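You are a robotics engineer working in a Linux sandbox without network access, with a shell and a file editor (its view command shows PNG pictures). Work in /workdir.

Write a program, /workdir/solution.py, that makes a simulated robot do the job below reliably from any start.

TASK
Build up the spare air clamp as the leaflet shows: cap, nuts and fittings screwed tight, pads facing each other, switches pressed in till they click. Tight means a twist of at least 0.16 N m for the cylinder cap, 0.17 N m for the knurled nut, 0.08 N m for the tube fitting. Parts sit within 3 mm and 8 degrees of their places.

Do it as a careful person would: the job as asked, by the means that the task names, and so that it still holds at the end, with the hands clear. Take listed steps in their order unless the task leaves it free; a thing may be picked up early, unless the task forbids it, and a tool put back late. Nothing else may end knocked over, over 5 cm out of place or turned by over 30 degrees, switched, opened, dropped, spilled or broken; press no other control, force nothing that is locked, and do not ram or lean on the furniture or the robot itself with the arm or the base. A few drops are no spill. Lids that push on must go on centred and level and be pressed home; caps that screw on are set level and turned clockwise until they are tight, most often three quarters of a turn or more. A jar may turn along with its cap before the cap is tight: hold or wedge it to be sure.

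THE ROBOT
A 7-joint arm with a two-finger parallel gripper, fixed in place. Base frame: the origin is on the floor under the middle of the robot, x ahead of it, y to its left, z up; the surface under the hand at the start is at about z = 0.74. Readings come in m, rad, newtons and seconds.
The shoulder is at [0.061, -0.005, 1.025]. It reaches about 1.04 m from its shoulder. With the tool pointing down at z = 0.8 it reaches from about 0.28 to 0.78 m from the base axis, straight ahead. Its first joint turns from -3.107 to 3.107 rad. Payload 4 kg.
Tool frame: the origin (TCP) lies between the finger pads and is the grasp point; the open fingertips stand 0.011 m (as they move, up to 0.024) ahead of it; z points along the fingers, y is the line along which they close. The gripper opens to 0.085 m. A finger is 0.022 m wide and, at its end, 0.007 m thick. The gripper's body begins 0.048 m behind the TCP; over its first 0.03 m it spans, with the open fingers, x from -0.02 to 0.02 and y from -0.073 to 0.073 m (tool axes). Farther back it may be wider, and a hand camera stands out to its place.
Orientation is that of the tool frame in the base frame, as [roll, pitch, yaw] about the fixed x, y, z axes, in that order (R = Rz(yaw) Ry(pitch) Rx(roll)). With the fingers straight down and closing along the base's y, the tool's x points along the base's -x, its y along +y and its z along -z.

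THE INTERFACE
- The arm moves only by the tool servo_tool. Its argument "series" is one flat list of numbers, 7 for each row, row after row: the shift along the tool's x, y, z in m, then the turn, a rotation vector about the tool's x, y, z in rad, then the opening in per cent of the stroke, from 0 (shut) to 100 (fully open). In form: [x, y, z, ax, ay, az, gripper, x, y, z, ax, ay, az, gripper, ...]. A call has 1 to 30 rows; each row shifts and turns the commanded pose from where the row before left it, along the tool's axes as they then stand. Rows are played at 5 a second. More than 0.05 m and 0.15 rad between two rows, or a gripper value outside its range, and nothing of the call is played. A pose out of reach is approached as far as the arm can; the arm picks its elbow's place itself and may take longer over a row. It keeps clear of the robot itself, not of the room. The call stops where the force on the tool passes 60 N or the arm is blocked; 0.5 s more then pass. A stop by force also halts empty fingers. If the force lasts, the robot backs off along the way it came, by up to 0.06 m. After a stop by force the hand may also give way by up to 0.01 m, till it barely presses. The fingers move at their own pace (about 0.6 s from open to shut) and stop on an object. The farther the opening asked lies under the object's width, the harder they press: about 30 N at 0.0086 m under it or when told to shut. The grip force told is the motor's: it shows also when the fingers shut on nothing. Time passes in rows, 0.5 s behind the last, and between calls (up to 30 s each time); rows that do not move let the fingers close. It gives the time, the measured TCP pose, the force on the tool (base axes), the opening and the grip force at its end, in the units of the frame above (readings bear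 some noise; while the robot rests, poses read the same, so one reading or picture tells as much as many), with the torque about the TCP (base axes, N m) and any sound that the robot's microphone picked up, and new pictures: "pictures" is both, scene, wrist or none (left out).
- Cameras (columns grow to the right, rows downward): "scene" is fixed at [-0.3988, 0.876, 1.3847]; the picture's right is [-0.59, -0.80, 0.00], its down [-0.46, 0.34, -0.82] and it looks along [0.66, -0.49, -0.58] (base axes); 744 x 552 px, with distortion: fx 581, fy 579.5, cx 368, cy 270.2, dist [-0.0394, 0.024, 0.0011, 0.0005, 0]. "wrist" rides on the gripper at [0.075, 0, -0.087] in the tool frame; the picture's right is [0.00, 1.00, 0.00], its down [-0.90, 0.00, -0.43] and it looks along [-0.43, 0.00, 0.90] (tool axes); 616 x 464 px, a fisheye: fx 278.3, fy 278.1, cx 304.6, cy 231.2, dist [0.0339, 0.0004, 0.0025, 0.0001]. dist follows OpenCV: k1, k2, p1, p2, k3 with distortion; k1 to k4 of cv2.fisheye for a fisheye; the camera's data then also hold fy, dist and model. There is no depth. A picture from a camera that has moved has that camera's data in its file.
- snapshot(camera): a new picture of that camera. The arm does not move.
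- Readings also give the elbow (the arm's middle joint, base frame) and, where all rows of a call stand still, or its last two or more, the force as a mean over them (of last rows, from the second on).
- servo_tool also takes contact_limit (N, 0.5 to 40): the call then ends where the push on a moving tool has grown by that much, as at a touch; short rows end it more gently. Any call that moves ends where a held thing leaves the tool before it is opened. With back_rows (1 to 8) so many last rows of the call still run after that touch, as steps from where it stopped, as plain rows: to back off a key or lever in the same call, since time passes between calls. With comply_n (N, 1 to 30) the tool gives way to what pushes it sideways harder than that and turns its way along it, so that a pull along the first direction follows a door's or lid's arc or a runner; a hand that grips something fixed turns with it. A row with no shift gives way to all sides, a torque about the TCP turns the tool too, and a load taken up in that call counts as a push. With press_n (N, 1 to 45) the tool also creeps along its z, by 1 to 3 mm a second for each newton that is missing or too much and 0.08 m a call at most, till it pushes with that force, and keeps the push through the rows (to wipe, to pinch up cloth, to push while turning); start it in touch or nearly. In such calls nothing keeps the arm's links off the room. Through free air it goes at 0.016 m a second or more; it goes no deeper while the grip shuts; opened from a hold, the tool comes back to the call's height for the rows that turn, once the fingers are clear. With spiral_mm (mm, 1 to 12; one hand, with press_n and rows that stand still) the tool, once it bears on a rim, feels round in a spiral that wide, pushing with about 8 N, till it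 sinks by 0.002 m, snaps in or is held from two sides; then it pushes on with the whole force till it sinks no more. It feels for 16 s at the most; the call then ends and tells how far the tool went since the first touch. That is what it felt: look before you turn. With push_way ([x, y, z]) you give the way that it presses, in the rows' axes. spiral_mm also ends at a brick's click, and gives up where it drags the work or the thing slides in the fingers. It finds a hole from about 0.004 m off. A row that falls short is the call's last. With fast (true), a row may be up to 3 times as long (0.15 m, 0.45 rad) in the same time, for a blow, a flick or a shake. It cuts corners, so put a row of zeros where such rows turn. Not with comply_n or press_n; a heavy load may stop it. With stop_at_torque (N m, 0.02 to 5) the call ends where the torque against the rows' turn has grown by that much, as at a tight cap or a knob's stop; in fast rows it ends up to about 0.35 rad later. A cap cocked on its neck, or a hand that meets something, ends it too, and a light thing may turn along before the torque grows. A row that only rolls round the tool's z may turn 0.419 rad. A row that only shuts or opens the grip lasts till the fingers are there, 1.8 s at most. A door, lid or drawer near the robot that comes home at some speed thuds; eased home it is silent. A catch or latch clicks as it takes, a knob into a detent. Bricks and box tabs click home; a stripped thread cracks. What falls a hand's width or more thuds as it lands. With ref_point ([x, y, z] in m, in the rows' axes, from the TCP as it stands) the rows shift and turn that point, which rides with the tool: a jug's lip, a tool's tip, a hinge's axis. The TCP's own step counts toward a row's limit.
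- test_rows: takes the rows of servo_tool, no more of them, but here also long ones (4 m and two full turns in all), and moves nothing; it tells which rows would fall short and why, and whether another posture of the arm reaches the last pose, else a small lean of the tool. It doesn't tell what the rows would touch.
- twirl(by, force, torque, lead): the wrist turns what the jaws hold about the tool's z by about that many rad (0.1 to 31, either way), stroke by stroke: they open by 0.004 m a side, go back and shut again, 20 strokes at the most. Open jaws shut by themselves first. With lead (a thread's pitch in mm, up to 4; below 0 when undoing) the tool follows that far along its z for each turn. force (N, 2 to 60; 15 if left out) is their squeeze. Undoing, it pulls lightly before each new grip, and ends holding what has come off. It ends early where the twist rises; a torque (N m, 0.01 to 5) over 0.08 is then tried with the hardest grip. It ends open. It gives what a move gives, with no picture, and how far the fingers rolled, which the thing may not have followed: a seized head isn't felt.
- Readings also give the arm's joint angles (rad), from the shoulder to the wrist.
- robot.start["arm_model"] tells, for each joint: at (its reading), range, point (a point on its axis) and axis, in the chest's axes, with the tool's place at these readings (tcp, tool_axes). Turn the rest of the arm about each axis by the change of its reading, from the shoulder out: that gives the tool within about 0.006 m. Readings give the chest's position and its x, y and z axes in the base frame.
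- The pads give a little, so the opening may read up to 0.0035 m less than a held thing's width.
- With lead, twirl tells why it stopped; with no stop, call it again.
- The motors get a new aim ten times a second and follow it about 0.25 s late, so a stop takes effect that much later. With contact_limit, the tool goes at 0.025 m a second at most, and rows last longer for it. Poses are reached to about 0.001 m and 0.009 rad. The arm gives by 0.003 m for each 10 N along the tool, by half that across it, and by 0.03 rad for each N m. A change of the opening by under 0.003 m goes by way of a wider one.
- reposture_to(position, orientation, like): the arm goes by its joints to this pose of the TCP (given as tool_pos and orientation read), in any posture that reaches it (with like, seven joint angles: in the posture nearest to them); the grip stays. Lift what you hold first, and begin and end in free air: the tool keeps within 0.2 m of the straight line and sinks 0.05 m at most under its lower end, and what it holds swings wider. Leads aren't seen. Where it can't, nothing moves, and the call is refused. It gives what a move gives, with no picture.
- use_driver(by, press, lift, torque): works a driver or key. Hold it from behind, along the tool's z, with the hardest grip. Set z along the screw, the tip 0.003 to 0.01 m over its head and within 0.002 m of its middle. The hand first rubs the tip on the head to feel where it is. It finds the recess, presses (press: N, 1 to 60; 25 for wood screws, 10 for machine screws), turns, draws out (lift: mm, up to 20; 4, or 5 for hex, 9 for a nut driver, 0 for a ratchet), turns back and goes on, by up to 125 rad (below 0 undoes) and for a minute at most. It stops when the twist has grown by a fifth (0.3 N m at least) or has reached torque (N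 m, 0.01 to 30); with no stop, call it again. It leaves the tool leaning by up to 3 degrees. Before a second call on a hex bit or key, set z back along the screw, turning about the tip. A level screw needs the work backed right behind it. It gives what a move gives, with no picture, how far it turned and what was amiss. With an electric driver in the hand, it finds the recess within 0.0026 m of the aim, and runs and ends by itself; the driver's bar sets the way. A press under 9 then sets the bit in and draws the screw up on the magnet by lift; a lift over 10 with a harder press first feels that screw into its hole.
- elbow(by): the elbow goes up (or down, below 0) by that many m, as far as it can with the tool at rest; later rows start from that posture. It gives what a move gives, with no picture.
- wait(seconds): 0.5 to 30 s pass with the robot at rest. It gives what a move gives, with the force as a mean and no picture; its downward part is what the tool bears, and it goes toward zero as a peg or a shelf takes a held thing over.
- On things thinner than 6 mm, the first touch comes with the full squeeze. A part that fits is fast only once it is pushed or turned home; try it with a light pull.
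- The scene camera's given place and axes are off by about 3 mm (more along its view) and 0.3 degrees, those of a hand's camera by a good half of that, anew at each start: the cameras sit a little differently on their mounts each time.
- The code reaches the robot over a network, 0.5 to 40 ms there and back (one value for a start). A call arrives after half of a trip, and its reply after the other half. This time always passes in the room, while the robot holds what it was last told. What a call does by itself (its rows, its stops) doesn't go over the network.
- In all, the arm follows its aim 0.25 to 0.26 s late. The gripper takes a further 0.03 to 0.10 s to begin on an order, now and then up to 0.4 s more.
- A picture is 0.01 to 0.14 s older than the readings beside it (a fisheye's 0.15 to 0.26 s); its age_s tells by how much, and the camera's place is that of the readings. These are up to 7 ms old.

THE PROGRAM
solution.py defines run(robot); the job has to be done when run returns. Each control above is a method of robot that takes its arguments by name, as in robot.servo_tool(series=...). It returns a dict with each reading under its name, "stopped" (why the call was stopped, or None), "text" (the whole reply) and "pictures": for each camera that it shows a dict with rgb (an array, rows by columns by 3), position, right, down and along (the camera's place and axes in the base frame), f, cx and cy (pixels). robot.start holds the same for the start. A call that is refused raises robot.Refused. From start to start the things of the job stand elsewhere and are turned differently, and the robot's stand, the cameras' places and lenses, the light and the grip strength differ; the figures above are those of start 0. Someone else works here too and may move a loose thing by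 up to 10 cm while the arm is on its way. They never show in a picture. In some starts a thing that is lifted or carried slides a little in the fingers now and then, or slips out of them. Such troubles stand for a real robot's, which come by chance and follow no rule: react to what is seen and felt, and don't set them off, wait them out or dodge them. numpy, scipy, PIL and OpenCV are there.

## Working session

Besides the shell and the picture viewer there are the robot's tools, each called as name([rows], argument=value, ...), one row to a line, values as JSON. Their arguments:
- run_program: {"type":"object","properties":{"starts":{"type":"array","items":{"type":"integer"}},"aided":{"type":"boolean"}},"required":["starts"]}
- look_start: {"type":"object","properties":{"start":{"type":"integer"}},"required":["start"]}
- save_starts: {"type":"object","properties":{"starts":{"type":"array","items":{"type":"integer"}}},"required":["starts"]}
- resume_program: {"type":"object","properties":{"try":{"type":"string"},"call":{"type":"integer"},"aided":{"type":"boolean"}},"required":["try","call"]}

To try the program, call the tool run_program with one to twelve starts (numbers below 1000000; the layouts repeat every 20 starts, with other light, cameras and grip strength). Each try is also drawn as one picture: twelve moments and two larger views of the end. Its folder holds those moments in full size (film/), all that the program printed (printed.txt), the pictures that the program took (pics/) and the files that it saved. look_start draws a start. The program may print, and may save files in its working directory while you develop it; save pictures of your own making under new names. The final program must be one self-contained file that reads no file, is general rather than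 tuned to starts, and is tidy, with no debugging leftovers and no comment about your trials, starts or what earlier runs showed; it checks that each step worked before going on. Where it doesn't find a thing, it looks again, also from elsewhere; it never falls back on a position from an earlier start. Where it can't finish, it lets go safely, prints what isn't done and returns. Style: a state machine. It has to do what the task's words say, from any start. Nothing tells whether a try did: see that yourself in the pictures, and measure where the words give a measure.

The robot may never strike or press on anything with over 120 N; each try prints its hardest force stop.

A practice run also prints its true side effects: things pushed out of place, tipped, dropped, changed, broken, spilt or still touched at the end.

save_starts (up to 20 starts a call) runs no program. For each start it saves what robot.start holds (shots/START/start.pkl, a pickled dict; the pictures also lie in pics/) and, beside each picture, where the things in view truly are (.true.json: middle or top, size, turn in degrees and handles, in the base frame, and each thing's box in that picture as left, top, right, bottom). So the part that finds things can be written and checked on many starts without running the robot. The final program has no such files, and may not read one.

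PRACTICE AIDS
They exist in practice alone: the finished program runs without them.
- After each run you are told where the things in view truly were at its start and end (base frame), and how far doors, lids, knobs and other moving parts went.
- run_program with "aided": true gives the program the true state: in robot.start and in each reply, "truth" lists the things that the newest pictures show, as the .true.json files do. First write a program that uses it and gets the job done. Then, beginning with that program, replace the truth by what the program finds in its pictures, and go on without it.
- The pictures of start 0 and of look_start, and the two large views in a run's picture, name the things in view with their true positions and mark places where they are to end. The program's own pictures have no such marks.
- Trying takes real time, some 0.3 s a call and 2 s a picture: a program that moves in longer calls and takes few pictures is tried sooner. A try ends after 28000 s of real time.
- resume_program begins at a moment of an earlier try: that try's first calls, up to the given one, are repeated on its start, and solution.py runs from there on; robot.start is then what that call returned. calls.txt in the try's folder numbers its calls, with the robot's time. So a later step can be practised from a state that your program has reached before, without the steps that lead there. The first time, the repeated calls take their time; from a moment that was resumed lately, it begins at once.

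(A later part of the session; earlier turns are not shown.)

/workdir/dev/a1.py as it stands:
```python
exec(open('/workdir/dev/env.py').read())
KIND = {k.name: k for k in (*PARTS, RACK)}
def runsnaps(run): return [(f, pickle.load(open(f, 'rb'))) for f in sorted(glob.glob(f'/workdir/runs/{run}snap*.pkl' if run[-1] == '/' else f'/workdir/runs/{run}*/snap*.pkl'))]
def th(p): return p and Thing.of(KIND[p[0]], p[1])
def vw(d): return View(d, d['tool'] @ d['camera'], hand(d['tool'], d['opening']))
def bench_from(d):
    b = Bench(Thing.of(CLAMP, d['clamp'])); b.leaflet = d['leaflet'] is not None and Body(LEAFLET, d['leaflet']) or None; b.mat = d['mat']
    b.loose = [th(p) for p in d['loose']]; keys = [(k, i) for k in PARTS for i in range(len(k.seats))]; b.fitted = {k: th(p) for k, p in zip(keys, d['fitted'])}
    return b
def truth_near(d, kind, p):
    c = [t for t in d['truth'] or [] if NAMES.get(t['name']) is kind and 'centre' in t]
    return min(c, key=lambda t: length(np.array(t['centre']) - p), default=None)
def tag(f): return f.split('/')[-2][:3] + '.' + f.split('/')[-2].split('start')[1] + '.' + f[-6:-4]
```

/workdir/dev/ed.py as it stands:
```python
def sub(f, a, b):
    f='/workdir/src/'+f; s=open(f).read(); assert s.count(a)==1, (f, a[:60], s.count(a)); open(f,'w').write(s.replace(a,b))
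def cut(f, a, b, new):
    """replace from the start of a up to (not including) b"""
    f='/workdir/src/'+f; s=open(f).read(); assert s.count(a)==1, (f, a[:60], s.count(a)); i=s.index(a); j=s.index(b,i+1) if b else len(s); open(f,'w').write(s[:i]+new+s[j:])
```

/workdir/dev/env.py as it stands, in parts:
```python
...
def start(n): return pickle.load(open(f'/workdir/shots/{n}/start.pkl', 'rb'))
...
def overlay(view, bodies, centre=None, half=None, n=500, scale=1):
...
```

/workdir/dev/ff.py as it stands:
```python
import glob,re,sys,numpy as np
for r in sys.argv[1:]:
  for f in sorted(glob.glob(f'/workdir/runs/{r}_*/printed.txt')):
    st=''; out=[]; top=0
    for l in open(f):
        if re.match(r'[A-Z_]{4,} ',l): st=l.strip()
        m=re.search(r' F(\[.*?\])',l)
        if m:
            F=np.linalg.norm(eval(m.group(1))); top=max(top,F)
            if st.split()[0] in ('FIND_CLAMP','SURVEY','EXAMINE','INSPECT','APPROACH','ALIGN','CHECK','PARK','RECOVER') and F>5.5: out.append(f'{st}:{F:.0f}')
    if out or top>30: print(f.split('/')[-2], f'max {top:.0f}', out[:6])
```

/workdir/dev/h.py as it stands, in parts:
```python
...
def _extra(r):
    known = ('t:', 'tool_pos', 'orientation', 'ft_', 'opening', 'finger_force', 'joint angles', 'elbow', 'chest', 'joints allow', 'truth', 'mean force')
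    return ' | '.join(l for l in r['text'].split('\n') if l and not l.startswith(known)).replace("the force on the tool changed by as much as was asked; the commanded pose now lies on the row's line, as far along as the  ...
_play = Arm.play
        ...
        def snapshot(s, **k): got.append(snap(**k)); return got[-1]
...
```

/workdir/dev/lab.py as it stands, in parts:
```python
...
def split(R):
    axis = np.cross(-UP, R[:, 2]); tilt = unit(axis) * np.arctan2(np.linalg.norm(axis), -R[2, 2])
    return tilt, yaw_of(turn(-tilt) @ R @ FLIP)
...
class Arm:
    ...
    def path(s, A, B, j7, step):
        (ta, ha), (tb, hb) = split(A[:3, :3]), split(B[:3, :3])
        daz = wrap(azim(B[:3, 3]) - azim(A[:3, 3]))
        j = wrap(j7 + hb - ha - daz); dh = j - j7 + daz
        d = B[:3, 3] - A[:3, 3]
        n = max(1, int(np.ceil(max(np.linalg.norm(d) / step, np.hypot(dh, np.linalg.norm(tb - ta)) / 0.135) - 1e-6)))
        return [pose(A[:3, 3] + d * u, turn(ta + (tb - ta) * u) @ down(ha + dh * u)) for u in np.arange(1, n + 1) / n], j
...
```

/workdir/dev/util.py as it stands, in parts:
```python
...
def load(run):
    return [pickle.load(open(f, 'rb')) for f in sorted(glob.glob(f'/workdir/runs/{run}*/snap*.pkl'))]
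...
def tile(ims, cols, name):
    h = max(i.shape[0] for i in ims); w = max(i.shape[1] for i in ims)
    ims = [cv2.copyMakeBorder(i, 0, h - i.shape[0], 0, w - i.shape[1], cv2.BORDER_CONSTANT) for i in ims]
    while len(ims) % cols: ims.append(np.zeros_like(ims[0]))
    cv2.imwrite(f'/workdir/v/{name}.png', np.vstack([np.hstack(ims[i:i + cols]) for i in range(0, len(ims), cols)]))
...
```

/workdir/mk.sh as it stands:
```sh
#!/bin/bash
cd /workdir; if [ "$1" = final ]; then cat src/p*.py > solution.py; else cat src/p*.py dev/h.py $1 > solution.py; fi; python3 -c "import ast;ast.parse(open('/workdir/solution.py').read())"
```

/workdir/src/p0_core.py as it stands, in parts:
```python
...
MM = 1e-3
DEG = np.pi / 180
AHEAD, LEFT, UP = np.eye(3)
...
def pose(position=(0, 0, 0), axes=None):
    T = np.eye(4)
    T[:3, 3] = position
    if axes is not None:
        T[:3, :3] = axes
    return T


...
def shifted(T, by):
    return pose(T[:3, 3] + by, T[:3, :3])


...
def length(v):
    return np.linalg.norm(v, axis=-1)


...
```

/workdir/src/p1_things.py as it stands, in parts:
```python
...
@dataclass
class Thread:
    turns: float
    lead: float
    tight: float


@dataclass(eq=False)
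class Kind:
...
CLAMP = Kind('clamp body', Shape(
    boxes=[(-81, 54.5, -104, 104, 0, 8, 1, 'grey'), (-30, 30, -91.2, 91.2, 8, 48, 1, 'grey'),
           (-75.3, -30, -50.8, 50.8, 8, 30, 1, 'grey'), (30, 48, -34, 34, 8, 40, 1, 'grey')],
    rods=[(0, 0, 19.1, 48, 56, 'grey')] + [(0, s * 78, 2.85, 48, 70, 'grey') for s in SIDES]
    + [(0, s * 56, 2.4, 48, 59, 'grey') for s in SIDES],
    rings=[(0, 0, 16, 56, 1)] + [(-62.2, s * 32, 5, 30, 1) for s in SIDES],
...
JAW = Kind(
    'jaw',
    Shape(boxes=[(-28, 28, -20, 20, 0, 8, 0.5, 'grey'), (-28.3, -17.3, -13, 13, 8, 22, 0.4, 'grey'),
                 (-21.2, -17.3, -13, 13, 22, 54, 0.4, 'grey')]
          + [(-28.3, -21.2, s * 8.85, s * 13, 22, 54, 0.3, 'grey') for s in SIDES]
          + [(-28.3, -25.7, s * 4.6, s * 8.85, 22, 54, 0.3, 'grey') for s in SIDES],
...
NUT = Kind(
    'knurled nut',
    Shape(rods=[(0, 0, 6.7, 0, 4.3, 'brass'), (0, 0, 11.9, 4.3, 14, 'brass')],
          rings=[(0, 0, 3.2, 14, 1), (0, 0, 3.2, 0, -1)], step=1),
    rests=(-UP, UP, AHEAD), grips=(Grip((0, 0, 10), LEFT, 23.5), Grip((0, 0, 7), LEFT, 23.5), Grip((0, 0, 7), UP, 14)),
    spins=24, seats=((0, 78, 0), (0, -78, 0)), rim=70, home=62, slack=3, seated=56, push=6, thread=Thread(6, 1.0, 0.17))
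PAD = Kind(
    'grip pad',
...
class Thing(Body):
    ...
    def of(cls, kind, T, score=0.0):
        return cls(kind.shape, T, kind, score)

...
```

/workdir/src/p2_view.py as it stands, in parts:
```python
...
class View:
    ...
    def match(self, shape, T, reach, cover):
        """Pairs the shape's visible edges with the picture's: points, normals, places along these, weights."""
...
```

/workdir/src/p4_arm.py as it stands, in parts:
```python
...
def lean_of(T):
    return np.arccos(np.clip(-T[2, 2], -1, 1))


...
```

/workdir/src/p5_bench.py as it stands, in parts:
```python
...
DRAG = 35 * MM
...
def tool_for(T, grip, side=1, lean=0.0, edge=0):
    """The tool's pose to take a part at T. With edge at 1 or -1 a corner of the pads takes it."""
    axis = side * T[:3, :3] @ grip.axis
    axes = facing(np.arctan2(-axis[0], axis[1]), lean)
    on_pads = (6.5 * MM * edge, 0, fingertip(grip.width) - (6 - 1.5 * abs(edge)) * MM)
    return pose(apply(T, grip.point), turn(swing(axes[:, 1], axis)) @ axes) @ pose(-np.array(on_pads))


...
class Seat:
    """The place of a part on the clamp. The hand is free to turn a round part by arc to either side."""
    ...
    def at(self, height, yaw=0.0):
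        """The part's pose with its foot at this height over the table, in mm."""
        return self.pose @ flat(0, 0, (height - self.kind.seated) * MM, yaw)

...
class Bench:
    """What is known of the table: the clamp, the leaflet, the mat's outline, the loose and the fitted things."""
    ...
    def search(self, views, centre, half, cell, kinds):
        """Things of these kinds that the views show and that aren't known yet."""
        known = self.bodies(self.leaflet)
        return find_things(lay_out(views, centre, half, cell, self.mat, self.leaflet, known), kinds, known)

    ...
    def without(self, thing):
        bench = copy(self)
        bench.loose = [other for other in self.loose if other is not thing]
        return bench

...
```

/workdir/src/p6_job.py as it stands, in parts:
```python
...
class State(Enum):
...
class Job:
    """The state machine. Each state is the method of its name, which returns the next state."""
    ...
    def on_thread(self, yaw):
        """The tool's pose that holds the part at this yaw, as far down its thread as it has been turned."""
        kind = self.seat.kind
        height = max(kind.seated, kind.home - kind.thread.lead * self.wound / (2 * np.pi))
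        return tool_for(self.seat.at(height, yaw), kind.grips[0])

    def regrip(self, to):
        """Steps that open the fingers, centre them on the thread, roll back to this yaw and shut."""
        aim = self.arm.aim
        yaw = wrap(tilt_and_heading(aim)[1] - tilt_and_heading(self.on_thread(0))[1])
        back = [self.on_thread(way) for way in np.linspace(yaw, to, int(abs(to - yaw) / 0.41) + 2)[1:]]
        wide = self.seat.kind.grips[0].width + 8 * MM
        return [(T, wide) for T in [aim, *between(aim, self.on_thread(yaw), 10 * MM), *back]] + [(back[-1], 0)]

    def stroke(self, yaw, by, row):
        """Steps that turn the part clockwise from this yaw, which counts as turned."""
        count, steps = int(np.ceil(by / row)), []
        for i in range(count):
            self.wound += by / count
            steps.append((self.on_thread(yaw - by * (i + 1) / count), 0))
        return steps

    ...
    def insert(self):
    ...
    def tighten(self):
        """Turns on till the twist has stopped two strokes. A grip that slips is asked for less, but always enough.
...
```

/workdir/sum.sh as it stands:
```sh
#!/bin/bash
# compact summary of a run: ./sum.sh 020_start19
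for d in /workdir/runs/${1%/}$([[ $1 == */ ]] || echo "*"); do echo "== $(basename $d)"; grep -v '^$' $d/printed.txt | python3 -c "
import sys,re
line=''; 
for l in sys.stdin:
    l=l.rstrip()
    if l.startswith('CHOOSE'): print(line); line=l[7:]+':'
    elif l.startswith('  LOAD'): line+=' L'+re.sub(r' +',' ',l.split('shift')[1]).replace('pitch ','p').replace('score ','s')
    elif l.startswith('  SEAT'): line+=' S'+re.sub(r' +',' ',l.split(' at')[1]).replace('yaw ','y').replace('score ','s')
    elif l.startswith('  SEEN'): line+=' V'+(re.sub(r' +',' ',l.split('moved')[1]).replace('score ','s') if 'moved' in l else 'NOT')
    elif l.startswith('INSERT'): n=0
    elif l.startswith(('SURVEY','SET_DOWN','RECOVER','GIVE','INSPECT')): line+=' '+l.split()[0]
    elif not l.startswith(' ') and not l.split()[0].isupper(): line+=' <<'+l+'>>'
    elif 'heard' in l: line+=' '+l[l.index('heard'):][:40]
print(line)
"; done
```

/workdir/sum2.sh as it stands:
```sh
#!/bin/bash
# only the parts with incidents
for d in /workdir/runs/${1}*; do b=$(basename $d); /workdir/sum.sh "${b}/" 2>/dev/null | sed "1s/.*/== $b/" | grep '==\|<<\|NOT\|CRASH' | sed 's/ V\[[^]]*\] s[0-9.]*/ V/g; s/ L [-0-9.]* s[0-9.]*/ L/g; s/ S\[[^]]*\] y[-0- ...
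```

```bash
cd /workdir; cp -r src keep/src_b; ./sum2.sh 032 600 | grep -v "is built up"; grep -c "heard: pop\|crack" runs/032_*/printed.txt | tr '\n' ' '; echo; grep -oh "heard: [a-z ,]*" runs/032_*/printed.txt runs/030_*/printed.txt | sort | uniq -c; grep -n "^PRESS" runs/032_*/printed.txt; python3 dev/ff.py 032; grep -v "^\s*$" runs/032_start67/printed.txt | grep -A42 -m1 "moved\[ 5[0-9]" | cut -c1-170
```

```text
== 032_start106
== 032_start107
jaw t261: V <<pick: the fingers missed the jaw>> R SV
knurled nut t602: V <<pick: the knurled nut has left the fingers>> R SV
== 032_start66
== 032_start67
== 032_start88
== 032_start89
== 032_start90
knurled nut t297: V heard: thud | stopped in row 7: the held <<align: the knurled nut has left the fingers>> R SV
== 032_start91
runs/032_start106/printed.txt:0 runs/032_start107/printed.txt:0 runs/032_start66/printed.txt:0 runs/032_start67/printed.txt:0 runs/032_start88/printed.txt:0 runs/032_start89/printed.txt:0 runs/032_start90/printed.txt:0 runs/032_start91/printed.txt:0 
      1 heard: pop
     16 heard: snap
     23 heard: snap 
      1 heard: thud 
```

```bash
cd /workdir && cat > dev/tt.py <<'E'
import glob,re,sys
for r in sys.argv[1:]:
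  for f in sorted(glob.glob(f'/workdir/runs/{r}_*/printed.txt')):
    out=[]; on=False; g=0
    for l in open(f):
        if re.match(r'[A-Z_]{4,} ',l):
            if on: out[-1]+=f':{last}'
            on=l.startswith('TIGHTEN'); k=0
            if on: out.append(l.split()[2][:3]+' ')
        elif on and ' Tz' in l:
            last=re.search(r'Tz(\S+)',l).group(1); g=re.search(r' o[\d.]+/([\d.]+)',l).group(1); k+=1
            if k%2==0: out[-1]+='S' if 'torque grew' in l else '-'
    print(f.split('/')[-2], g, ' | '.join(out))
E
python3 dev/tt.py 030 032
```

```text
030_start64 36.8 cap SS:0.32 | nut -S-S:0.13 | nut -SS:0.17 | fit SS:0.17 | fit S-S:0.16
030_start65 30.6 cap SS:0.6 | nut -S-S:0.22 | nut -SS:0.19 | fit SS:0.21 | fit -SS:0.1
030_start66 20.6 cap -SS:0.35 | nut -------S-S:-0.05 | nut -------SS:-0.08 | fit --SS:0.16 | fit ---SS:0.1
030_start67 39.6 cap SS:0.58
030_start68 21.3 cap SS:0.28 | nut -----SS:0.11 | nut ------SS:0.03 | fit --SS:0.05 | fit --SS:0.05
030_start69 36.5 cap SS:0.64 | nut -SS:0.41 | nut -SS:0.02 | fit SS:0.25 | fit SS:0.17
030_start70 40.9 cap SS:0.27 | nut -SS:0.22 | nut -SS:0.12 | fit SS:0.22 | fit -SS:0.11
030_start71 20.7 cap --SS:0.21 | nut ---SS:0.22 | nut -------S----S:0.15 | fit --SS:0.15 | fit --SS:0.13
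030_start72 31.3 cap SS:0.55 | nut -SS:0.06 | nut -SS:0.21 | fit -SS:0.16 | fit -SS:0.07
030_start73 23.0 cap -SS:0.01 | nut ----SS:0.12 | nut --------SS:0.12 | fit ---SS:0.07 | fit ---SS:0.05
030_start74 32.9 cap -SS:0.09 | nut -SS:0.24 | nut -SS:0.27 | fit SS:0.18 | fit -SS:0.16
030_start75 25.6 cap SS:0.4 | nut -SS:0.13 | nut ---SS:0.1 | fit -SS:0.11 | fit SS:0.14
032_start106 41.1 cap SS:0.83 | nut -SS:0.26 | nut -SS:0.23 | fit SS:0.25 | fit SS:0.16
032_start107 41.6 cap -SS:0.65 | nut -SS:0.03 | nut -SS:0.22 | fit SS:0.25 | fit SS:0.13
032_start66 21.2 cap --SS:0.34 | nut -----------SS:0.02 | nut --------S----S:0.01 | fit --SS:0.11 | fit ---SS:0.13
032_start67 39.7 cap SS:0.61 | nut -SS:0.13 | nut -SS:0.3 | fit SS:0.22 | fit -SS:0.12
032_start88 29.4 cap SS:0.34 | nut -S-S:0.08 | nut --SS:0.11 | fit -SS:0.09 | fit --SS:0.02
032_start89 21.9 cap -SS:0.33 | nut --S-S:-0.06 | nut ----SS:0.17 | fit -SS:0.05 | fit --SS:0.13
032_start90 29.8 cap SS:0.18 | nut -SS:0.06 | nut --SS:0.01 | fit SS:0.17 | fit -SS:0.08
032_start91 41.8 cap SS:0.53 | nut -SS:0.32 | nut -SS:0.52 | fit SS:0.23 | fit SS:0.19
```

```bash
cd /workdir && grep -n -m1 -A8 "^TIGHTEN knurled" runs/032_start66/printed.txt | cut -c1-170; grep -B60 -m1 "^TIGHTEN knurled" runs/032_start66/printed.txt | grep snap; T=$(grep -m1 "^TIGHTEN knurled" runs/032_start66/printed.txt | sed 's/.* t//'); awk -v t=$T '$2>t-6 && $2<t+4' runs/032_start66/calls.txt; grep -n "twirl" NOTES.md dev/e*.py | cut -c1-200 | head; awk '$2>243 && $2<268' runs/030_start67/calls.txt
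```

```text
251:TIGHTEN knurled nut t429
252-    t432 n5 p[ 0.  78.  84.2] foot[-0.3 78.9 56.4] e[-0.   0.1  0.3] F[0.1, 0.7, -0.1] Tz0.01 o23.8/20.7 
253-    t434 n7 p[ 0.1 78.1 84. ] foot[ 0.6 79.  56.2] e[-0.   0.2  0.3] F[1.4, 0.7, -0.2] Tz0.1 o23.3/20.8 
254-    t436 n6 p[ 0.2 77.9 83.9] foot[-0.3 78.8 56.1] e[0.2 0.1 0.2] F[0.5, -0.4, 1.0] Tz0.07 o23.3/21.0 
255-    t439 n7 p[-0.3 77.2 84.2] foot[ 0.2 78.2 56.4] e[ 0.3 -0.7  0.5] F[-1.5, -2.0, -0.2] Tz0.22 o23.6/20.5 
256-    t442 n6 p[ 0.7 77.  83.1] foot[ 0.2 77.9 55.3] e[ 1.2 -0.2 -0.6] F[0.9, -1.4, 0.0] Tz0.04 o24.2/20.8 
257-    t444 n7 p[ 0.4 78.1 83.5] foot[ 0.8 79.1 55.7] e[ 0.2  0.4 -0.2] F[0.4, -1.4, 0.1] Tz0.15 o23.9/20.8 
258-    t447 n6 p[ 0.3 77.9 84. ] foot[-0.1 78.7 56.2] e[0.3 0.2 0.3] F[0.7, 0.7, 0.8] Tz0.07 o24.1/20.7 
259-    t450 n7 p[-0.4 77.2 83.7] foot[-0.1 78.  55.9] e[ 0.2 -0.8 -0. ] F[0.7, 1.9, 1.0] Tz0.12 o23.6/20.5 
    snap 22
206 426.1 s servo_tool
207 429.2 s servo_tool
208 431.6 s servo_tool
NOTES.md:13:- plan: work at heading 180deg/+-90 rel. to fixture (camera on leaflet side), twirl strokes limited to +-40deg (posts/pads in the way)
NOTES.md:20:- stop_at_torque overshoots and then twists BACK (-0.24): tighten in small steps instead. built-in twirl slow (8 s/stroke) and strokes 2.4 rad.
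dev/e7.py:28:    r = robot.twirl(by=0.5, force=60, torque=0.3); print('twirl', _extra(r), r['finger_force'], yaw())
120 243.6 s wait
121 243.6 s snapshot
122 251.3 s servo_tool
123 252.3 s wait
124 252.4 s snapshot
125 265.8 s servo_tool
126 266.8 s wait
127 266.8 s snapshot
```

```bash
cd /workdir && python3 - <<'E'
import pickle
d=pickle.load(open('runs/032_start66/snap022.pkl','rb'))
open('dev/e13.py','w').write('''

# ---- practice: how far can the weakest grip turn the nut?
SEAT = np.array(%r)
def setup(robot):
    global J
    robot.start['pictures'] = robot.snapshot(camera='wrist')['pictures']
    job = Job(robot); job.seat = Seat(NUT, SEAT, 0.5); job.wound = 100; job.now = 'X'; job.arm.width = 0
    return job
def true_yaw(job):
    r = job.arm.robot.snapshot(camera='wrist')
    c = [t for t in r['truth'] if t['name'] == 'knurled nut' and 'centre' in t]
    t = min(c, key=lambda t: length(np.array(t['centre']) - SEAT[:3, 3]), default=None); return t and t['yaw']
def run(robot):
    job = setup(robot); arm = job.arm; arc = 0.5
    def say(tag): print(tag, 'yaw', true_yaw(job), 'Tz', arm.reply['ft_torque'][2], 'F', arm.reply['ft_force'], 'o', arm.reply['opening'], arm.reply['finger_force'], _extra(arm.reply)[:70])
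    def undo(by=0.5):
        _play(arm, job.regrip(-arc) + [(job.on_thread(-arc + by * u), 0) for u in (0.25, 0.5, 0.75, 1)]); say('undo')
    for i in range(2): _play(arm, job.regrip(arc) + job.stroke(arc, 1.0, 0.15)); say('first')
    for name, row, opt, off in (('slow', 0.04, {}, (0, 0, 0)), ('usual', 0.15, {}, (0, 0, 0)), ('quick', 0.34, {}, (0, 0, 0)), ('fast', 0.44, dict(fast=True), (0, 0, 0)),
                           ('deep3', 0.15, {}, (0, 0, 3)), ('deep6', 0.15, {}, (0, 0, 6)), ('side2', 0.15, {}, (0, 2, 0)), ('side4', 0.15, {}, (0, 4, 0))):
        undo()
        for i in range(3):
            O = pose(np.array(off) * MM); Z = pose(np.array(off) * MM * UP)
            steps = job.regrip(arc); _play(arm, steps[:-1] + [(steps[-1][0] @ Z, steps[0][1]), (steps[-1][0] @ Z, 0), (steps[-1][0] @ O, 0)])
            _play(arm, [(T @ O, w) for T, w in job.stroke(arc, 0.88 if name == 'fast' else 1.0, row)], **opt); say(name)
''' % d['seat'].tolist())
E
./mk.sh dev/e13.py
```

```text
(no output)
```

resume_program(try="032_start66", call=207, aided=true)

```text
start 66: the program ran to its end; ended at 591 s after 93 calls; force stops 0; side effects: clamp nut is still touched; picture: runs/033_start66/film.png
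truly, at the start (base frame, m): brass piston middle [0.341, 0.335, 0.765], turned 153.0 degrees; piston spring middle [0.553, 0.42, 0.747], turned 172.0 degrees; clamp jaw middle [0.264, 0.355, 0.767], turned 44.0 degrees; grip pad middle [0.448, 0.455, 0.759], turned 153.0 degrees; clamp jaw middle [0.351, 0.467, 0.767], turned -81.0 degrees; grip pad middle [0.701, 0.215, 0.759], turned 103.0 degrees; cylinder cap middle [0.462, 0.686, 0.747], turned 173.0 degrees; knurled nut middle [0.562, 0.046, 0.747], turned 111.0 degrees; tube fitting middle [0.241, 0.485, 0.755], turned 77.0 degrees; reed switch middle [0.441, 0.153, 0.759], turned -45.0 degrees; knurled nut middle [0.615, 0.348, 0.747], turned 165.0 degrees; tube fitting middle [0.546, 0.171, 0.748], turned 9.0 degrees; reed switch middle [0.469, 0.125, 0.759], turned -45.0 degrees
truly, at the end (base frame, m): brass piston middle [0.49, 0.33, 0.791], turned 146.0 degrees; clamp jaw middle [0.446, 0.374, 0.815], turned 135.0 degrees; grip pad middle [0.448, 0.455, 0.759], turned 153.0 degrees; clamp jaw middle [0.534, 0.287, 0.815], turned -43.0 degrees; cylinder cap middle [0.49, 0.33, 0.795], turned 16.0 degrees; knurled nut middle [0.562, 0.046, 0.747], turned 111.0 degrees; tube fitting middle [0.241, 0.485, 0.755], turned 77.0 degrees; reed switch middle [0.441, 0.153, 0.759], turned -45.0 degrees; knurled nut middle [0.435, 0.385, 0.803], turned 58.0 degrees; tube fitting middle [0.546, 0.171, 0.748], turned 9.0 degrees; reed switch middle [0.469, 0.125, 0.759], turned -45.0 degrees; leaflet middle [0.67, 0.497, 0.873], turned -44.0 degrees; contact bridge middle [0.125, 0.631, 0.755], turned -45.0 degrees; finger guard middle [0.192, 0.706, 0.749], turned -47.0 degrees
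first yaw 88.0 Tz 0.03 F [0.4, 0.3, -1.4] o 0.0232 20.9 
first yaw 70.0 Tz 0.12 F [-0.7, -1.6, 0.3] o 0.024 20.7 
undo yaw 87.0 Tz 0.0 F [-0.1, -0.2, 2.1] o 0.0233 20.9 
slow yaw 69.0 Tz 0.19 F [0.1, 0.4, 0.7] o 0.0236 20.4 
slow yaw 68.0 Tz 0.08 F [-1.9, 0.4, -0.3] o 0.0237 20.4 
slow yaw 67.0 Tz 0.15 F [0.7, -0.2, -0.3] o 0.0235 20.6 
undo yaw 87.0 Tz -0.08 F [-2.1, 0.2, 0.0] o 0.0232 20.7 
usual yaw 69.0 Tz 0.19 F [0.9, 1.5, 0.0] o 0.0242 20.5 
usual yaw 69.0 Tz 0.17 F [-0.5, 0.6, -0.3] o 0.0234 20.6 
usual yaw 69.0 Tz 0.13 F [0.1, -0.3, 0.0] o 0.0237 20.4 
undo yaw 87.0 Tz -0.04 F [0.7, 0.3, -1.1] o 0.0231 20.7 
quick yaw 70.0 Tz 0.11 F [0.2, 1.8, 0.1] o 0.0241 20.4 
quick yaw 69.0 Tz 0.05 F [-2.7, 1.1, -0.6] o 0.0236 21.0 
quick yaw 68.0 Tz 0.15 F [-1.8, -1.7, 0.9] o 0.0235 21.1 
undo yaw 86.0 Tz -0.08 F [-1.8, -2.6, -0.3] o 0.0232 21.3 
fast yaw 70.0 Tz 0.13 F [-1.2, -0.2, 0.3] o 0.0235 20.9 
fast yaw 69.0 Tz 0.08 F [1.5, 1.0, 1.4] o 0.0231 20.6 
fast yaw 69.0 Tz 0.09 F [1.9, 0.6, 0.0] o 0.0233 20.8 
undo yaw 87.0 Tz -0.11 F [2.9, -0.1, 0.1] o 0.0233 21.5 
deep3 yaw 66.0 Tz 0.13 F [0.1, -0.3, -0.4] o 0.0236 20.7 
deep3 yaw 66.0 Tz 0.14 F [0.9, 1.3, 1.4] o 0.0236 20.2 
deep3 yaw 66.0 Tz 0.18 F [1.4, 3.0, 0.4] o 0.0236 20.8 
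undo yaw 66.0 Tz 0.03 F [-2.0, 0.2, 0.8] o 0.0236 20.9 
deep6 yaw 63.0 Tz 0.27 F [1.3, -1.6, 5.8] o 0.0234 21.0 
deep6 yaw 60.0 Tz 0.14 F [1.1, -1.5, 7.0] o 0.0231 20.5 
deep6 yaw 59.0 Tz 0.14 F [-0.6, -2.8, 7.8] o 0.0231 20.9 
undo yaw 59.0 Tz -0.08 F [0.0, -1.4, 1.6] o 0.0231 21.0 
side2 yaw 59.0 Tz 0.08 F [2.4, -0.4, 0.0] o 0.0231 20.3 
side2 yaw 58.0 Tz 0.06 F [2.9, 2.1, 1.7] o 0.0231 20.5 
side2 yaw 58.0 Tz 0.04 F [4.9, 4.2, 0.5] o 0.0231 20.8 
undo yaw 59.0 Tz -0.15 F [-1.5, 0.0, 2.9] o 0.0231 20.9 
side4 yaw 58.0 Tz 0.06 F [7.7, 4.0, -0.8] o 0.0231 20.8 
side4 yaw 58.0 Tz 0.1 F [6.9, 3.6, 0.2] o 0.0231 20.7 
side4 yaw 58.0 Tz 0.12 F [6.6, 4.9, 0.0] o 0.0231 21.0
```

```bash
cd /workdir && python3 - <<'E'
s=open('dev/e13.py').read(); s=s[:s.index('def run(robot)')]
s+='''def run(robot):
    job = setup(robot); arm = job.arm; arc = 0.5
    def go(a, by, deep, row=0.15, **opt):
        Z = pose(UP * deep * MM); steps = job.regrip(a)
        _play(arm, steps[:-1] + [(steps[-1][0] @ Z, steps[0][1]), (steps[-1][0] @ Z, 0)])
        n = int(np.ceil(abs(by) / row)); ok = _play(arm, [(job.on_thread(a - by * (i + 1) / n) @ Z, 0) for i in range(n)], **opt)
        r = arm.reply; return f"{true_yaw(job):.0f}/{r['ft_torque'][2] * 100:.0f}/F{r['ft_force'][2]:.0f}{'' if ok else 'S'}"
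    print('first', go(arc, 1, 0))
    for deep in (0, 2, 3.5, 4.5, 6, 8, 3.5, 6):
        print(deep, *[go(arc, 1, deep) for i in range(4)], end=' | undo ')
        for i in range(6):
            print(go(-arc, -0.5, 8, 0.1), end=' ')
            if true_yaw(job) > 76: break
        print()
    print('ramp', *[go(arc, 0.09, 3, 0.03) for i in range(12)])
    for lim in (0.26, 0.24, 0.22, 0.2, 0.18, 0.16): print('lim', lim, *[go(arc, 1, 3.5, stop_at_torque=lim) for i in range(3)])
'''
open('dev/e14.py','w').write(s)
E
./mk.sh dev/e14.py
```

```text
(no output)
```

resume_program(try="032_start66", call=207, aided=true)

```text
start 66: the program ran to its end; ended at 811 s after 278 calls; force stops 0; side effects: clamp jaw is still touched; clamp nut is still touched; picture: runs/034_start66/film.png
truly, at the start (base frame, m): brass piston middle [0.341, 0.335, 0.765], turned 153.0 degrees; piston spring middle [0.553, 0.42, 0.747], turned 172.0 degrees; clamp jaw middle [0.264, 0.355, 0.767], turned 44.0 degrees; grip pad middle [0.448, 0.455, 0.759], turned 153.0 degrees; clamp jaw middle [0.351, 0.467, 0.767], turned -81.0 degrees; grip pad middle [0.701, 0.215, 0.759], turned 103.0 degrees; cylinder cap middle [0.462, 0.686, 0.747], turned 173.0 degrees; knurled nut middle [0.562, 0.046, 0.747], turned 111.0 degrees; tube fitting middle [0.241, 0.485, 0.755], turned 77.0 degrees; reed switch middle [0.441, 0.153, 0.759], turned -45.0 degrees; knurled nut middle [0.615, 0.348, 0.747], turned 165.0 degrees; tube fitting middle [0.546, 0.171, 0.748], turned 9.0 degrees; reed switch middle [0.469, 0.125, 0.759], turned -45.0 degrees
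truly, at the end (base frame, m): brass piston middle [0.49, 0.33, 0.791], turned 146.0 degrees; clamp jaw middle [0.446, 0.374, 0.815], turned 135.0 degrees; grip pad middle [0.448, 0.455, 0.759], turned 153.0 degrees; clamp jaw middle [0.534, 0.287, 0.815], turned -43.0 degrees; grip pad middle [0.701, 0.215, 0.759], turned 103.0 degrees; cylinder cap middle [0.49, 0.33, 0.795], turned 16.0 degrees; knurled nut middle [0.562, 0.046, 0.747], turned 111.0 degrees; tube fitting middle [0.241, 0.485, 0.755], turned 77.0 degrees; reed switch middle [0.441, 0.153, 0.759], turned -45.0 degrees; knurled nut middle [0.435, 0.385, 0.803], turned 58.0 degrees; tube fitting middle [0.546, 0.171, 0.748], turned 9.0 degrees; reed switch middle [0.469, 0.125, 0.759], turned -45.0 degrees; leaflet middle [0.67, 0.497, 0.873], turned -44.0 degrees; contact bridge middle [0.125, 0.631, 0.755], turned -45.0 degrees; finger guard middle [0.192, 0.706, 0.749], turned -47.0 degrees
first 88/-1/F-0
0 69/20/F-0 68/11/F-0 68/17/F1 68/13/F-0 | undo 83/-9/F8 
2 66/15/F-0 66/9/F-1 66/10/F-4 65/14/F0 | undo 73/-15/F7 87/-7/F8 
3.5 66/13/F1 63/24/F0 62/16/F-1 61/18/F0 | undo 64/-6/F8 71/-12/F7 86/-7/F8 
4.5 65/24/F3 63/20/F2 61/16/F1 60/13/F2 | undo 63/-8/F9 70/-17/F8 85/-13/F8 
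6 65/23/F5 62/15/F5 60/19/F4 58/9/F7 | undo 60/-9/F7 64/-3/F7 71/-16/F10 85/-8/F9 
8 67/21/F8 64/26/F8 61/18/F9 59/14/F8 | undo 61/-13/F7 66/-6/F6 83/-10/F6 
3.5 67/13/F0 64/21/F-0 62/14/F-0 61/12/F0 | undo 66/-14/F8 75/-12/F6 87/-4/F9 
6 65/21/F5 62/22/F5 60/16/F5 59/11/F6 | undo 61/-13/F9 66/-10/F7 77/-8/F7 
ramp 77/3/F-0 76/3/F-0 76/2/F-0 76/3/F-4 76/3/F3 76/5/F2 76/0/F1 76/2/F0 76/-2/F-0 76/1/F0 76/2/F0 76/1/F0
lim 0.26 67/-4/F0S 66/15/F-1 66/17/F-1
lim 0.24 66/-1/F-0S 64/20/F-1 62/16/F1
lim 0.22 62/-2/F0S 61/0/F3S 60/-6/F-0S
lim 0.2 60/5/F0S 59/11/F1 59/1/F1S
lim 0.18 59/-6/F-1S 59/-6/F-0S 59/-9/F0S
lim 0.16 58/-1/F-1S 58/-8/F-0S 58/2/F0S
```

```bash
cd /workdir && python3 - <<'E'
import sys, re, pickle; sys.path.insert(0,'dev')
from ed import *
sub('p1_things.py','''class Thread:
    turns: float
    lead: float
    tight: float
''','''class Thread:
    """lead is in mm a turn and tight in N m. For a firmer hold the fingers reach so many mm deeper to turn the part."""
    turns: float
    lead: float
    tight: float
    deeper: float = 0
''')
sub('p1_things.py',"seated=56, push=6, thread=Thread(6, 1.0, 0.17))","seated=56, push=6,\n    thread=Thread(6, 1.0, 0.17, 3.5))")
sub('p6_job.py',"        return tool_for(self.seat.at(height, yaw), kind.grips[0])","        return tool_for(self.seat.at(height - kind.thread.deeper, yaw), kind.grips[0])")
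L=open('runs/032_start91/printed.txt').read(); i=L.index('TIGHTEN knurled'); n=int(re.findall(r'snap (\d+)',L[:i])[-1]); print(L[i:i+30], n)
seat=pickle.load(open(f'runs/032_start91/snap{n:03d}.pkl','rb'))['seat']
s=open('dev/e13.py').read(); s=s[:s.index('def run(robot)')]; s=re.sub(r'SEAT = .*', 'SEAT = np.array(%r)'%seat.tolist(), s)
s+='''def run(robot):
    job = setup(robot); arm = job.arm
    job.tighten(); print('after tighten', true_yaw(job), arm.reply['ft_torque'][2])
    for i in range(8):
        _play(arm, job.regrip(0.5) + job.stroke(0.5, 1.0, 0.15)); print(true_yaw(job), arm.reply['ft_torque'][2], arm.reply['ft_force'], _extra(arm.reply))
'''
open('dev/e15.py','w').write(s)
t=float(re.search(r't(\d+)',L[i+18:i+30]).group(1))
print([l for l in open('runs/032_start91/calls.txt') if abs(float(l.split()[1])-t)<2])
E
./mk.sh dev/e15.py
```

```text
TIGHTEN knurled nut t437
    t 22
['220 436.9 s servo_tool\n']
```

resume_program(try="032_start91", call=220, aided=true)

```text
start 91: the program ran to its end; ended at 488 s after 25 calls; force stops 0; side effects: clamp nut is still touched; clamp jaw is still touched; picture: runs/035_start91/film.png
truly, at the start (base frame, m): brass piston middle [0.063, 0.419, 0.765], turned 136.0 degrees; piston spring middle [0.35, 0.357, 0.747], turned 178.0 degrees; clamp jaw middle [0.364, 0.534, 0.767], turned -137.0 degrees; grip pad middle [0.336, 0.18, 0.759], turned 33.0 degrees; clamp jaw middle [0.083, 0.665, 0.767], turned -169.0 degrees; grip pad middle [0.468, 0.406, 0.759], turned 132.0 degrees; cylinder cap middle [0.186, 0.715, 0.747], turned -146.0 degrees; knurled nut middle [0.425, 0.288, 0.747], turned 73.0 degrees; tube fitting middle [0.269, 0.618, 0.755], turned 170.0 degrees; reed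 switch middle [0.228, 0.295, 0.759], turned -45.0 degrees; knurled nut middle [0.304, 0.297, 0.747], turned -23.0 degrees; tube fitting middle [0.19, 0.57, 0.755], turned 25.0 degrees; reed switch middle [0.257, 0.267, 0.759], turned -45.0 degrees; contact bridge middle [-0.144, 0.716, 0.755], turned -45.0 degrees; contact bridge middle [-0.115, 0.745, 0.755], turned -45.0 degrees
truly, at the end (base frame, m): brass piston middle [0.278, 0.472, 0.791], turned 110.0 degrees; clamp jaw middle [0.322, 0.428, 0.815], turned -44.0 degrees; grip pad middle [0.336, 0.18, 0.759], turned 33.0 degrees; clamp jaw middle [0.234, 0.516, 0.815], turned 134.0 degrees; grip pad middle [0.468, 0.406, 0.759], turned 132.0 degrees; cylinder cap middle [0.278, 0.472, 0.795], turned -157.0 degrees; knurled nut middle [0.223, 0.527, 0.803], turned 120.0 degrees; tube fitting middle [0.269, 0.618, 0.755], turned 170.0 degrees; knurled nut middle [0.304, 0.297, 0.747], turned -23.0 degrees; tube fitting middle [0.19, 0.57, 0.755], turned 25.0 degrees; reed switch middle [0.257, 0.267, 0.759], turned -45.0 degrees; leaflet middle [0.49, 0.616, 0.873], turned -43.0 degrees; contact bridge middle [-0.087, 0.773, 0.755], turned -45.0 degrees; contact bridge middle [-0.115, 0.745, 0.755], turned -45.0 degrees; finger guard middle [-0.02, 0.847, 0.749], turned -47.0 degrees; contact bridge middle [-0.144, 0.716, 0.755], turned -45.0 degrees
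    t439 n5 p[222.5 526.8 820.2] e[-0.2 -0.2 -0. ] F[0.6, 1.5, 0.4] Tz-0.03 o23.5/42.0 
    t441 n7 p[222.5 526.8 820. ] e[-0.2 -0.2 -0.2] F[2.0, -1.2, 0.8] Tz0.13 o23.5/41.8 
    t444 n6 p[221.5 527.3 820.1] e[-1.2  0.3 -0.1] F[-0.1, -2.6, -1.5] Tz0.13 o23.5/42.3 
    t445 n7 p[221.7 527.7 820. ] e[0. 0. 0.] F[-0.9, -1.6, 0.3] Tz-0.21 o23.5/42.3 stopped in row 3: the torque grew by the amount asked; the commanded pose is now the measured one
    t447 n4 p[222.2 527.  820.1] e[-0.6  0.  -0.1] F[0.8, -0.2, -0.5] Tz0.16 o23.9/41.9 
    t449 n7 p[221.9 527.3 820. ] e[0. 0. 0.] F[-1.1, -0.8, 1.2] Tz-0.27 o23.3/42.0 stopped in row 3: the torque grew by the amount asked; the commanded pose is now the measured one
    t452 n7 p[222.4 527.1 820. ] e[-0.4  0.1 -0.2] F[-0.8, 1.3, -1.0] Tz-0.03 o23.3/41.7 
after tighten 135.0 -0.03
127.0 0.38 [-2.2, -0.7, -0.3] 
126.0 0.35 [1.5, -1.7, 1.0] 
126.0 0.11 [0.7, -0.6, 2.4] 
125.0 0.31 [2.6, 2.9, -0.3] 
125.0 0.32 [0.5, -0.7, 0.1] 
121.0 0.18 [0.3, 0.6, 0.6] 
120.0 0.16 [-1.7, -1.7, -0.5] 
120.0 0.17 [-0.4, 0.7, 0.7]
```

```bash
cd /workdir && python3 - <<'E'
import pickle
d=pickle.load(open('runs/030_start67/snap018.pkl','rb'))
open('dev/e16.py','w').write('''

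# ---- practice: go on from the moved jaw
def find_clamp_(self):
    self.bench = Bench(Thing.of(CLAMP, np.array(%r))); self.frame = self.bench.clamp.pose
    for T in %r: key = self.todo.pop(0); self.bench.fitted[key] = Thing.of(key[0], np.array(T))
    return State.SURVEY
Job.find_clamp = find_clamp_
_check = Job.check
def check_(self): _check(self); return State.PARK
Job.check = check_
_run2 = run
def run(robot):
    robot.start['pictures'] = robot.snapshot(camera='wrist')['pictures']; _run2(robot)
''' % (d['clamp'].tolist(), [T.tolist() for _, T in d['fitted']]))
E
./mk.sh dev/e16.py
```

```text
(no output)
```

resume_program(try="030_start67", call=123)

```text
start 67: the program ran to its end; ended at 362 s after 65 calls; force stops 0; side effects: none; picture: runs/036_start67/film.png
truly, at the start (base frame, m): brass piston middle [0.36, 0.458, 0.765], turned -140.0 degrees; piston spring middle [0.625, 0.471, 0.747], turned 155.0 degrees; clamp jaw middle [0.648, 0.283, 0.767], turned -113.0 degrees; grip pad middle [0.45, 0.0, 0.759], turned 154.0 degrees; clamp jaw middle [0.723, 0.5, 0.767], turned 152.0 degrees; grip pad middle [0.621, 0.418, 0.759], turned -23.0 degrees; cylinder cap middle [0.423, 0.378, 0.747], turned -79.0 degrees; knurled nut middle [0.58, 0.015, 0.747], turned 108.0 degrees; tube fitting middle [0.584, 0.155, 0.748], turned -170.0 degrees; reed switch middle [0.37, 0.197, 0.759], turned -90.0 degrees; knurled nut middle [0.414, 0.14, 0.747], turned -140.0 degrees; tube fitting middle [0.519, -0.013, 0.755], turned -161.0 degrees; reed switch middle [0.37, 0.157, 0.759], turned -90.0 degrees
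truly, at the end (base frame, m): brass piston middle [0.53, 0.287, 0.791], turned -167.0 degrees; clamp jaw middle [0.541, 0.345, 0.825], turned 107.0 degrees; grip pad middle [0.45, 0.0, 0.759], turned 154.0 degrees; clamp jaw middle [0.53, 0.225, 0.815], turned -89.0 degrees; grip pad middle [0.621, 0.418, 0.759], turned -23.0 degrees; cylinder cap middle [0.53, 0.287, 0.795], turned -46.0 degrees; knurled nut middle [0.58, 0.015, 0.747], turned 108.0 degrees; tube fitting middle [0.584, 0.155, 0.748], turned -170.0 degrees; reed switch middle [0.37, 0.197, 0.759], turned -90.0 degrees; knurled nut middle [0.414, 0.14, 0.747], turned -140.0 degrees; tube fitting middle [0.519, -0.013, 0.755], turned -161.0 degrees; reed switch middle [0.37, 0.157, 0.759], turned -90.0 degrees; leaflet middle [0.799, 0.214, 0.873], turned -90.0 degrees; red plug middle [0.518, -0.101, 0.746], turned -90.0 degrees
```

```bash
cd /workdir && grep -v "^\s*$\|snap" runs/036_start67/printed.txt | awk '/^DRAG/{d=1} /^SURVEY|^EXAMINE|^ALIGN/{d=0} d||!/^    /' | cut -c1-200 | head -90; python3 dev/ff.py 036
```

```text
FIND_CLAMP piston t249
SURVEY jaw t249
  FOUND 0.6240535508861575 [('switch rack', [-160.0, -70.0, 6.0], 0.86), ('jaw', [193.0, 213.0, 27.0], 0.78), ('knurled nut', [-116.0, -148.0, 7.0], 0.9), ('knurled nut', [50.0, -272.0, 7.0], 0.84), (
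CHOOSE jaw t279
APPROACH jaw t279
  SEEN jaw moved[-0.6 -0.2  0. ] score 0.69
  GRASP[202. 204.  42.] g2 l-37 r0 d6.0 open 48 cost 3.4 cpu 1 goal [-160.  120.   27.] l-37 t0
PICK jaw t289
SET_DOWN jaw t301
  LOAD jaw shift 0.2 score 0.27
CHOOSE jaw t317
APPROACH jaw t317
  SEEN jaw moved[4.3 4.8 0. ] score 0.63
  GRASP[-142.  107.   58.] g0 l0 r0 d6.0 open 42 cost 0.4 cpu 1
PICK jaw t326
ALIGN jaw t337
  LOAD jaw shift -0.2 score 0.64
INSERT jaw t346
RELEASE jaw t356
CHECK jaw t360
  SEAT jaw at[  0.1 -62.1  47.9] yaw 0.8 score 0.79
PARK knurled nut t361
Not done: knurled nut 1, knurled nut 2, grip pad 1, grip pad 2, tube fitting 1, tube fitting 2, reed switch 1, reed switch 2.
```

```bash
cd /workdir && python3 - <<'E'
exec(open('/workdir/dev/a1.py').read())
S = runsnaps('036_start67/'); ims=[]
for f,d in S[:2]+S[5:6]+S[-1:]+runsnaps('030_start67/')[17:18]:
    ims.append(overlay(vw(d),[],np.array([0.53,0.34,0.8]),0.07,260))
tile(ims, 5, 'a')
E
```

```text
(no output)
```

View /workdir/v/a.png

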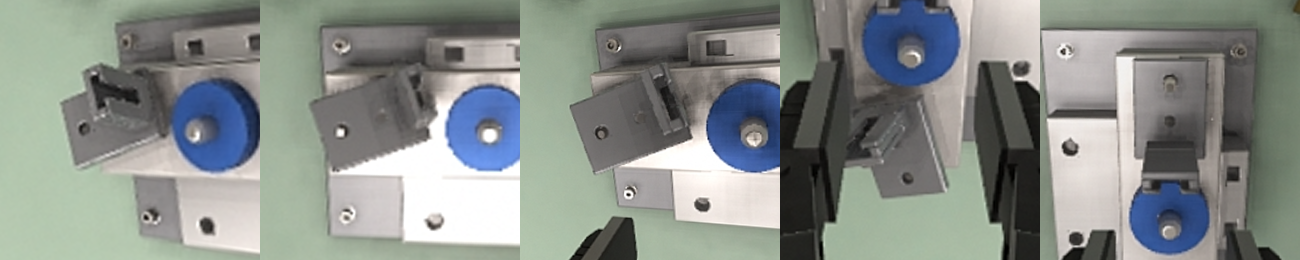

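```bash
cd /workdir && cp dev/e16.py dev/e17.py && cat >> dev/e17.py <<'E'
_choose = Job.choose; _drag = Bench.drag; N = [0]
def choose_(self):
    N[0] += 1; self.seat = self.bench.seat(*self.todo[0])
    if N[0] > 2: return State.PARK
    self.doubtful = [t for t in self.bench.loose if t.kind is JAW][:1]; return State.DRAG
def drag_(self, thing):
    off = (np.array([0.779, 0.48, 0]) - thing.middle) * (1, 1, 0)
    tool, shift = _drag(self.without(thing), Thing.of(JAW, shifted(thing.pose, off)))
    print('  DRAG lean', lean_of(tool) / DEG, shift * 1000)
    return shifted(tool, -off), shift
Job.choose, Bench.drag = choose_, drag_
E
./mk.sh dev/e17.py
```

```text
(no output)
```

resume_program(try="030_start67", call=123)

```text
start 67: the program ran to its end; ended at 471 s after 92 calls; force stops 0; side effects: none; picture: runs/037_start67/film.png
truly, at the start (base frame, m): brass piston middle [0.36, 0.458, 0.765], turned -140.0 degrees; piston spring middle [0.625, 0.471, 0.747], turned 155.0 degrees; clamp jaw middle [0.648, 0.283, 0.767], turned -113.0 degrees; grip pad middle [0.45, 0.0, 0.759], turned 154.0 degrees; clamp jaw middle [0.723, 0.5, 0.767], turned 152.0 degrees; grip pad middle [0.621, 0.418, 0.759], turned -23.0 degrees; cylinder cap middle [0.423, 0.378, 0.747], turned -79.0 degrees; knurled nut middle [0.58, 0.015, 0.747], turned 108.0 degrees; tube fitting middle [0.584, 0.155, 0.748], turned -170.0 degrees; reed switch middle [0.37, 0.197, 0.759], turned -90.0 degrees; knurled nut middle [0.414, 0.14, 0.747], turned -140.0 degrees; tube fitting middle [0.519, -0.013, 0.755], turned -161.0 degrees; reed switch middle [0.37, 0.157, 0.759], turned -90.0 degrees
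truly, at the end (base frame, m): brass piston middle [0.53, 0.287, 0.791], turned -167.0 degrees; clamp jaw middle [0.553, 0.36, 0.824], turned 161.0 degrees; grip pad middle [0.45, 0.0, 0.759], turned 154.0 degrees; clamp jaw middle [0.657, 0.501, 0.767], turned 151.0 degrees; grip pad middle [0.621, 0.418, 0.759], turned -23.0 degrees; cylinder cap middle [0.53, 0.287, 0.795], turned -46.0 degrees; knurled nut middle [0.58, 0.015, 0.747], turned 108.0 degrees; tube fitting middle [0.584, 0.155, 0.748], turned -170.0 degrees; reed switch middle [0.37, 0.197, 0.759], turned -90.0 degrees; knurled nut middle [0.414, 0.14, 0.747], turned -140.0 degrees; tube fitting middle [0.519, -0.013, 0.755], turned -161.0 degrees; reed switch middle [0.37, 0.157, 0.759], turned -90.0 degrees; leaflet middle [0.799, 0.214, 0.873], turned -90.0 degrees; finger guard middle [0.585, 0.763, 0.749], turned -92.0 degrees; contact bridge middle [0.485, 0.758, 0.755], turned -90.0 degrees; contact bridge middle [0.445, 0.758, 0.755], turned -90.0 degrees
```

```bash
cd /workdir && grep -v "^\s*$\|snap" runs/037_start67/printed.txt | awk '/^DRAG/{d=1} /^SURVEY|^EXAMINE|^ALIGN/{d=0} d||!/^    /' | sed "s/FOUND.*\(('jaw[^)]*)\).*/FOUND \1/" | cut -c1-220 | head -50; python3 dev/ff.py 037
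```

```text
FIND_CLAMP piston t249
SURVEY jaw t249
  FOUND ('jaw', [193.0, 213.0, 27.0], 0.78)
CHOOSE jaw t279
DRAG jaw t279
  DRAG lean 35.0 [-35.   0.   0.]
    t289 n20 p[206.  201.9 152.5] e[0.4 0.6 0.5] F[0.0, -0.2, 0.4] Tz-0.04 o0.1/30.6 
    t292 n6 p[189.  201.6 101.5] e[ 0.6  0.3 -0.1] F[0.1, 0.6, -0.1] Tz0.0 o0.1/30.8 
    t294 n6 p[202.8 201.1  82.1] e[1.1 0.  0.1] F[0.8, -0.3, 0.6] Tz0.01 o0.1/30.3 
    t296 n8 p[202.2 201.1  76.1] e[ 0.5  0.  -0. ] F[1.0, -0.2, 1.3] Tz0.0 o0.1/30.1 stopped in row 8: TOUCH
    t299 n12 p[168.9 201.6  76.1] e[ 2.3  0.5 -0. ] F[1.9, -0.1, 5.0] Tz-0.01 o0.1/30.5 
    t301 n7 p[168.3 200.3 146.8] e[-0.6 -1.3 -4.3] F[0.3, 0.6, -0.7] Tz-0.01 o0.1/30.7 
SURVEY jaw t301
  FOUND ('jaw', [160.0, 214.0, 27.0], 0.79)
EXAMINE jaw t331
  IDENT jaw n10 at[160. 214.  27.] exp 0.79 -> [160. 213.  27.] tilt 0.0 score 0.70 cpu 27
CHOOSE jaw t351
DRAG jaw t351
  DRAG lean 35.0 [-35.   0.   0.]
    t383 n18 p[171.3 201.6 147.4] e[-1.  -0.1 -4.6] F[-0.1, 0.1, -0.2] Tz0.02 o0.0/29.5 
    t386 n6 p[154.  201.4  96.7] e[-1.  -0.3 -4.9] F[-0.9, 0.3, 0.5] Tz0.04 o0.0/29.9 
    t388 n6 p[168.2 201.3  79.9] e[-1.4 -0.6 -5.5] F[0.3, -0.8, -0.4] Tz0.01 o0.0/29.9 
    t390 n8 p[168.5 201.7  76.1] e[-1.  -0.2 -0.2] F[-0.6, -0.4, 0.9] Tz-0.01 o0.0/29.8 stopped in row 8: TOUCH
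    t393 n12 p[134.7 202.4  75.9] e[ 0.2  0.5 -0.4] F[1.7, -0.2, 4.4] Tz0.02 o0.0/29.7 
    t395 n7 p[133.1 201.8 147.5] e[-1.6 -0.6 -3.4] F[-0.3, 0.4, 0.1] Tz0.03 o0.0/29.8 
SURVEY jaw t395
  FOUND ('jaw', [126.0, 215.0, 27.0], 0.79)
EXAMINE jaw t425
  IDENT jaw n10 at[126. 215.  27.] exp 0.79 -> [127. 214.  27.] tilt 0.0 score 0.67 cpu 23
CHOOSE jaw t445
PARK jaw t445
Not done: jaw 2, knurled nut 1, knurled nut 2, grip pad 1, grip pad 2, tube fitting 1, tube fitting 2, reed switch 1, reed switch 2.
```

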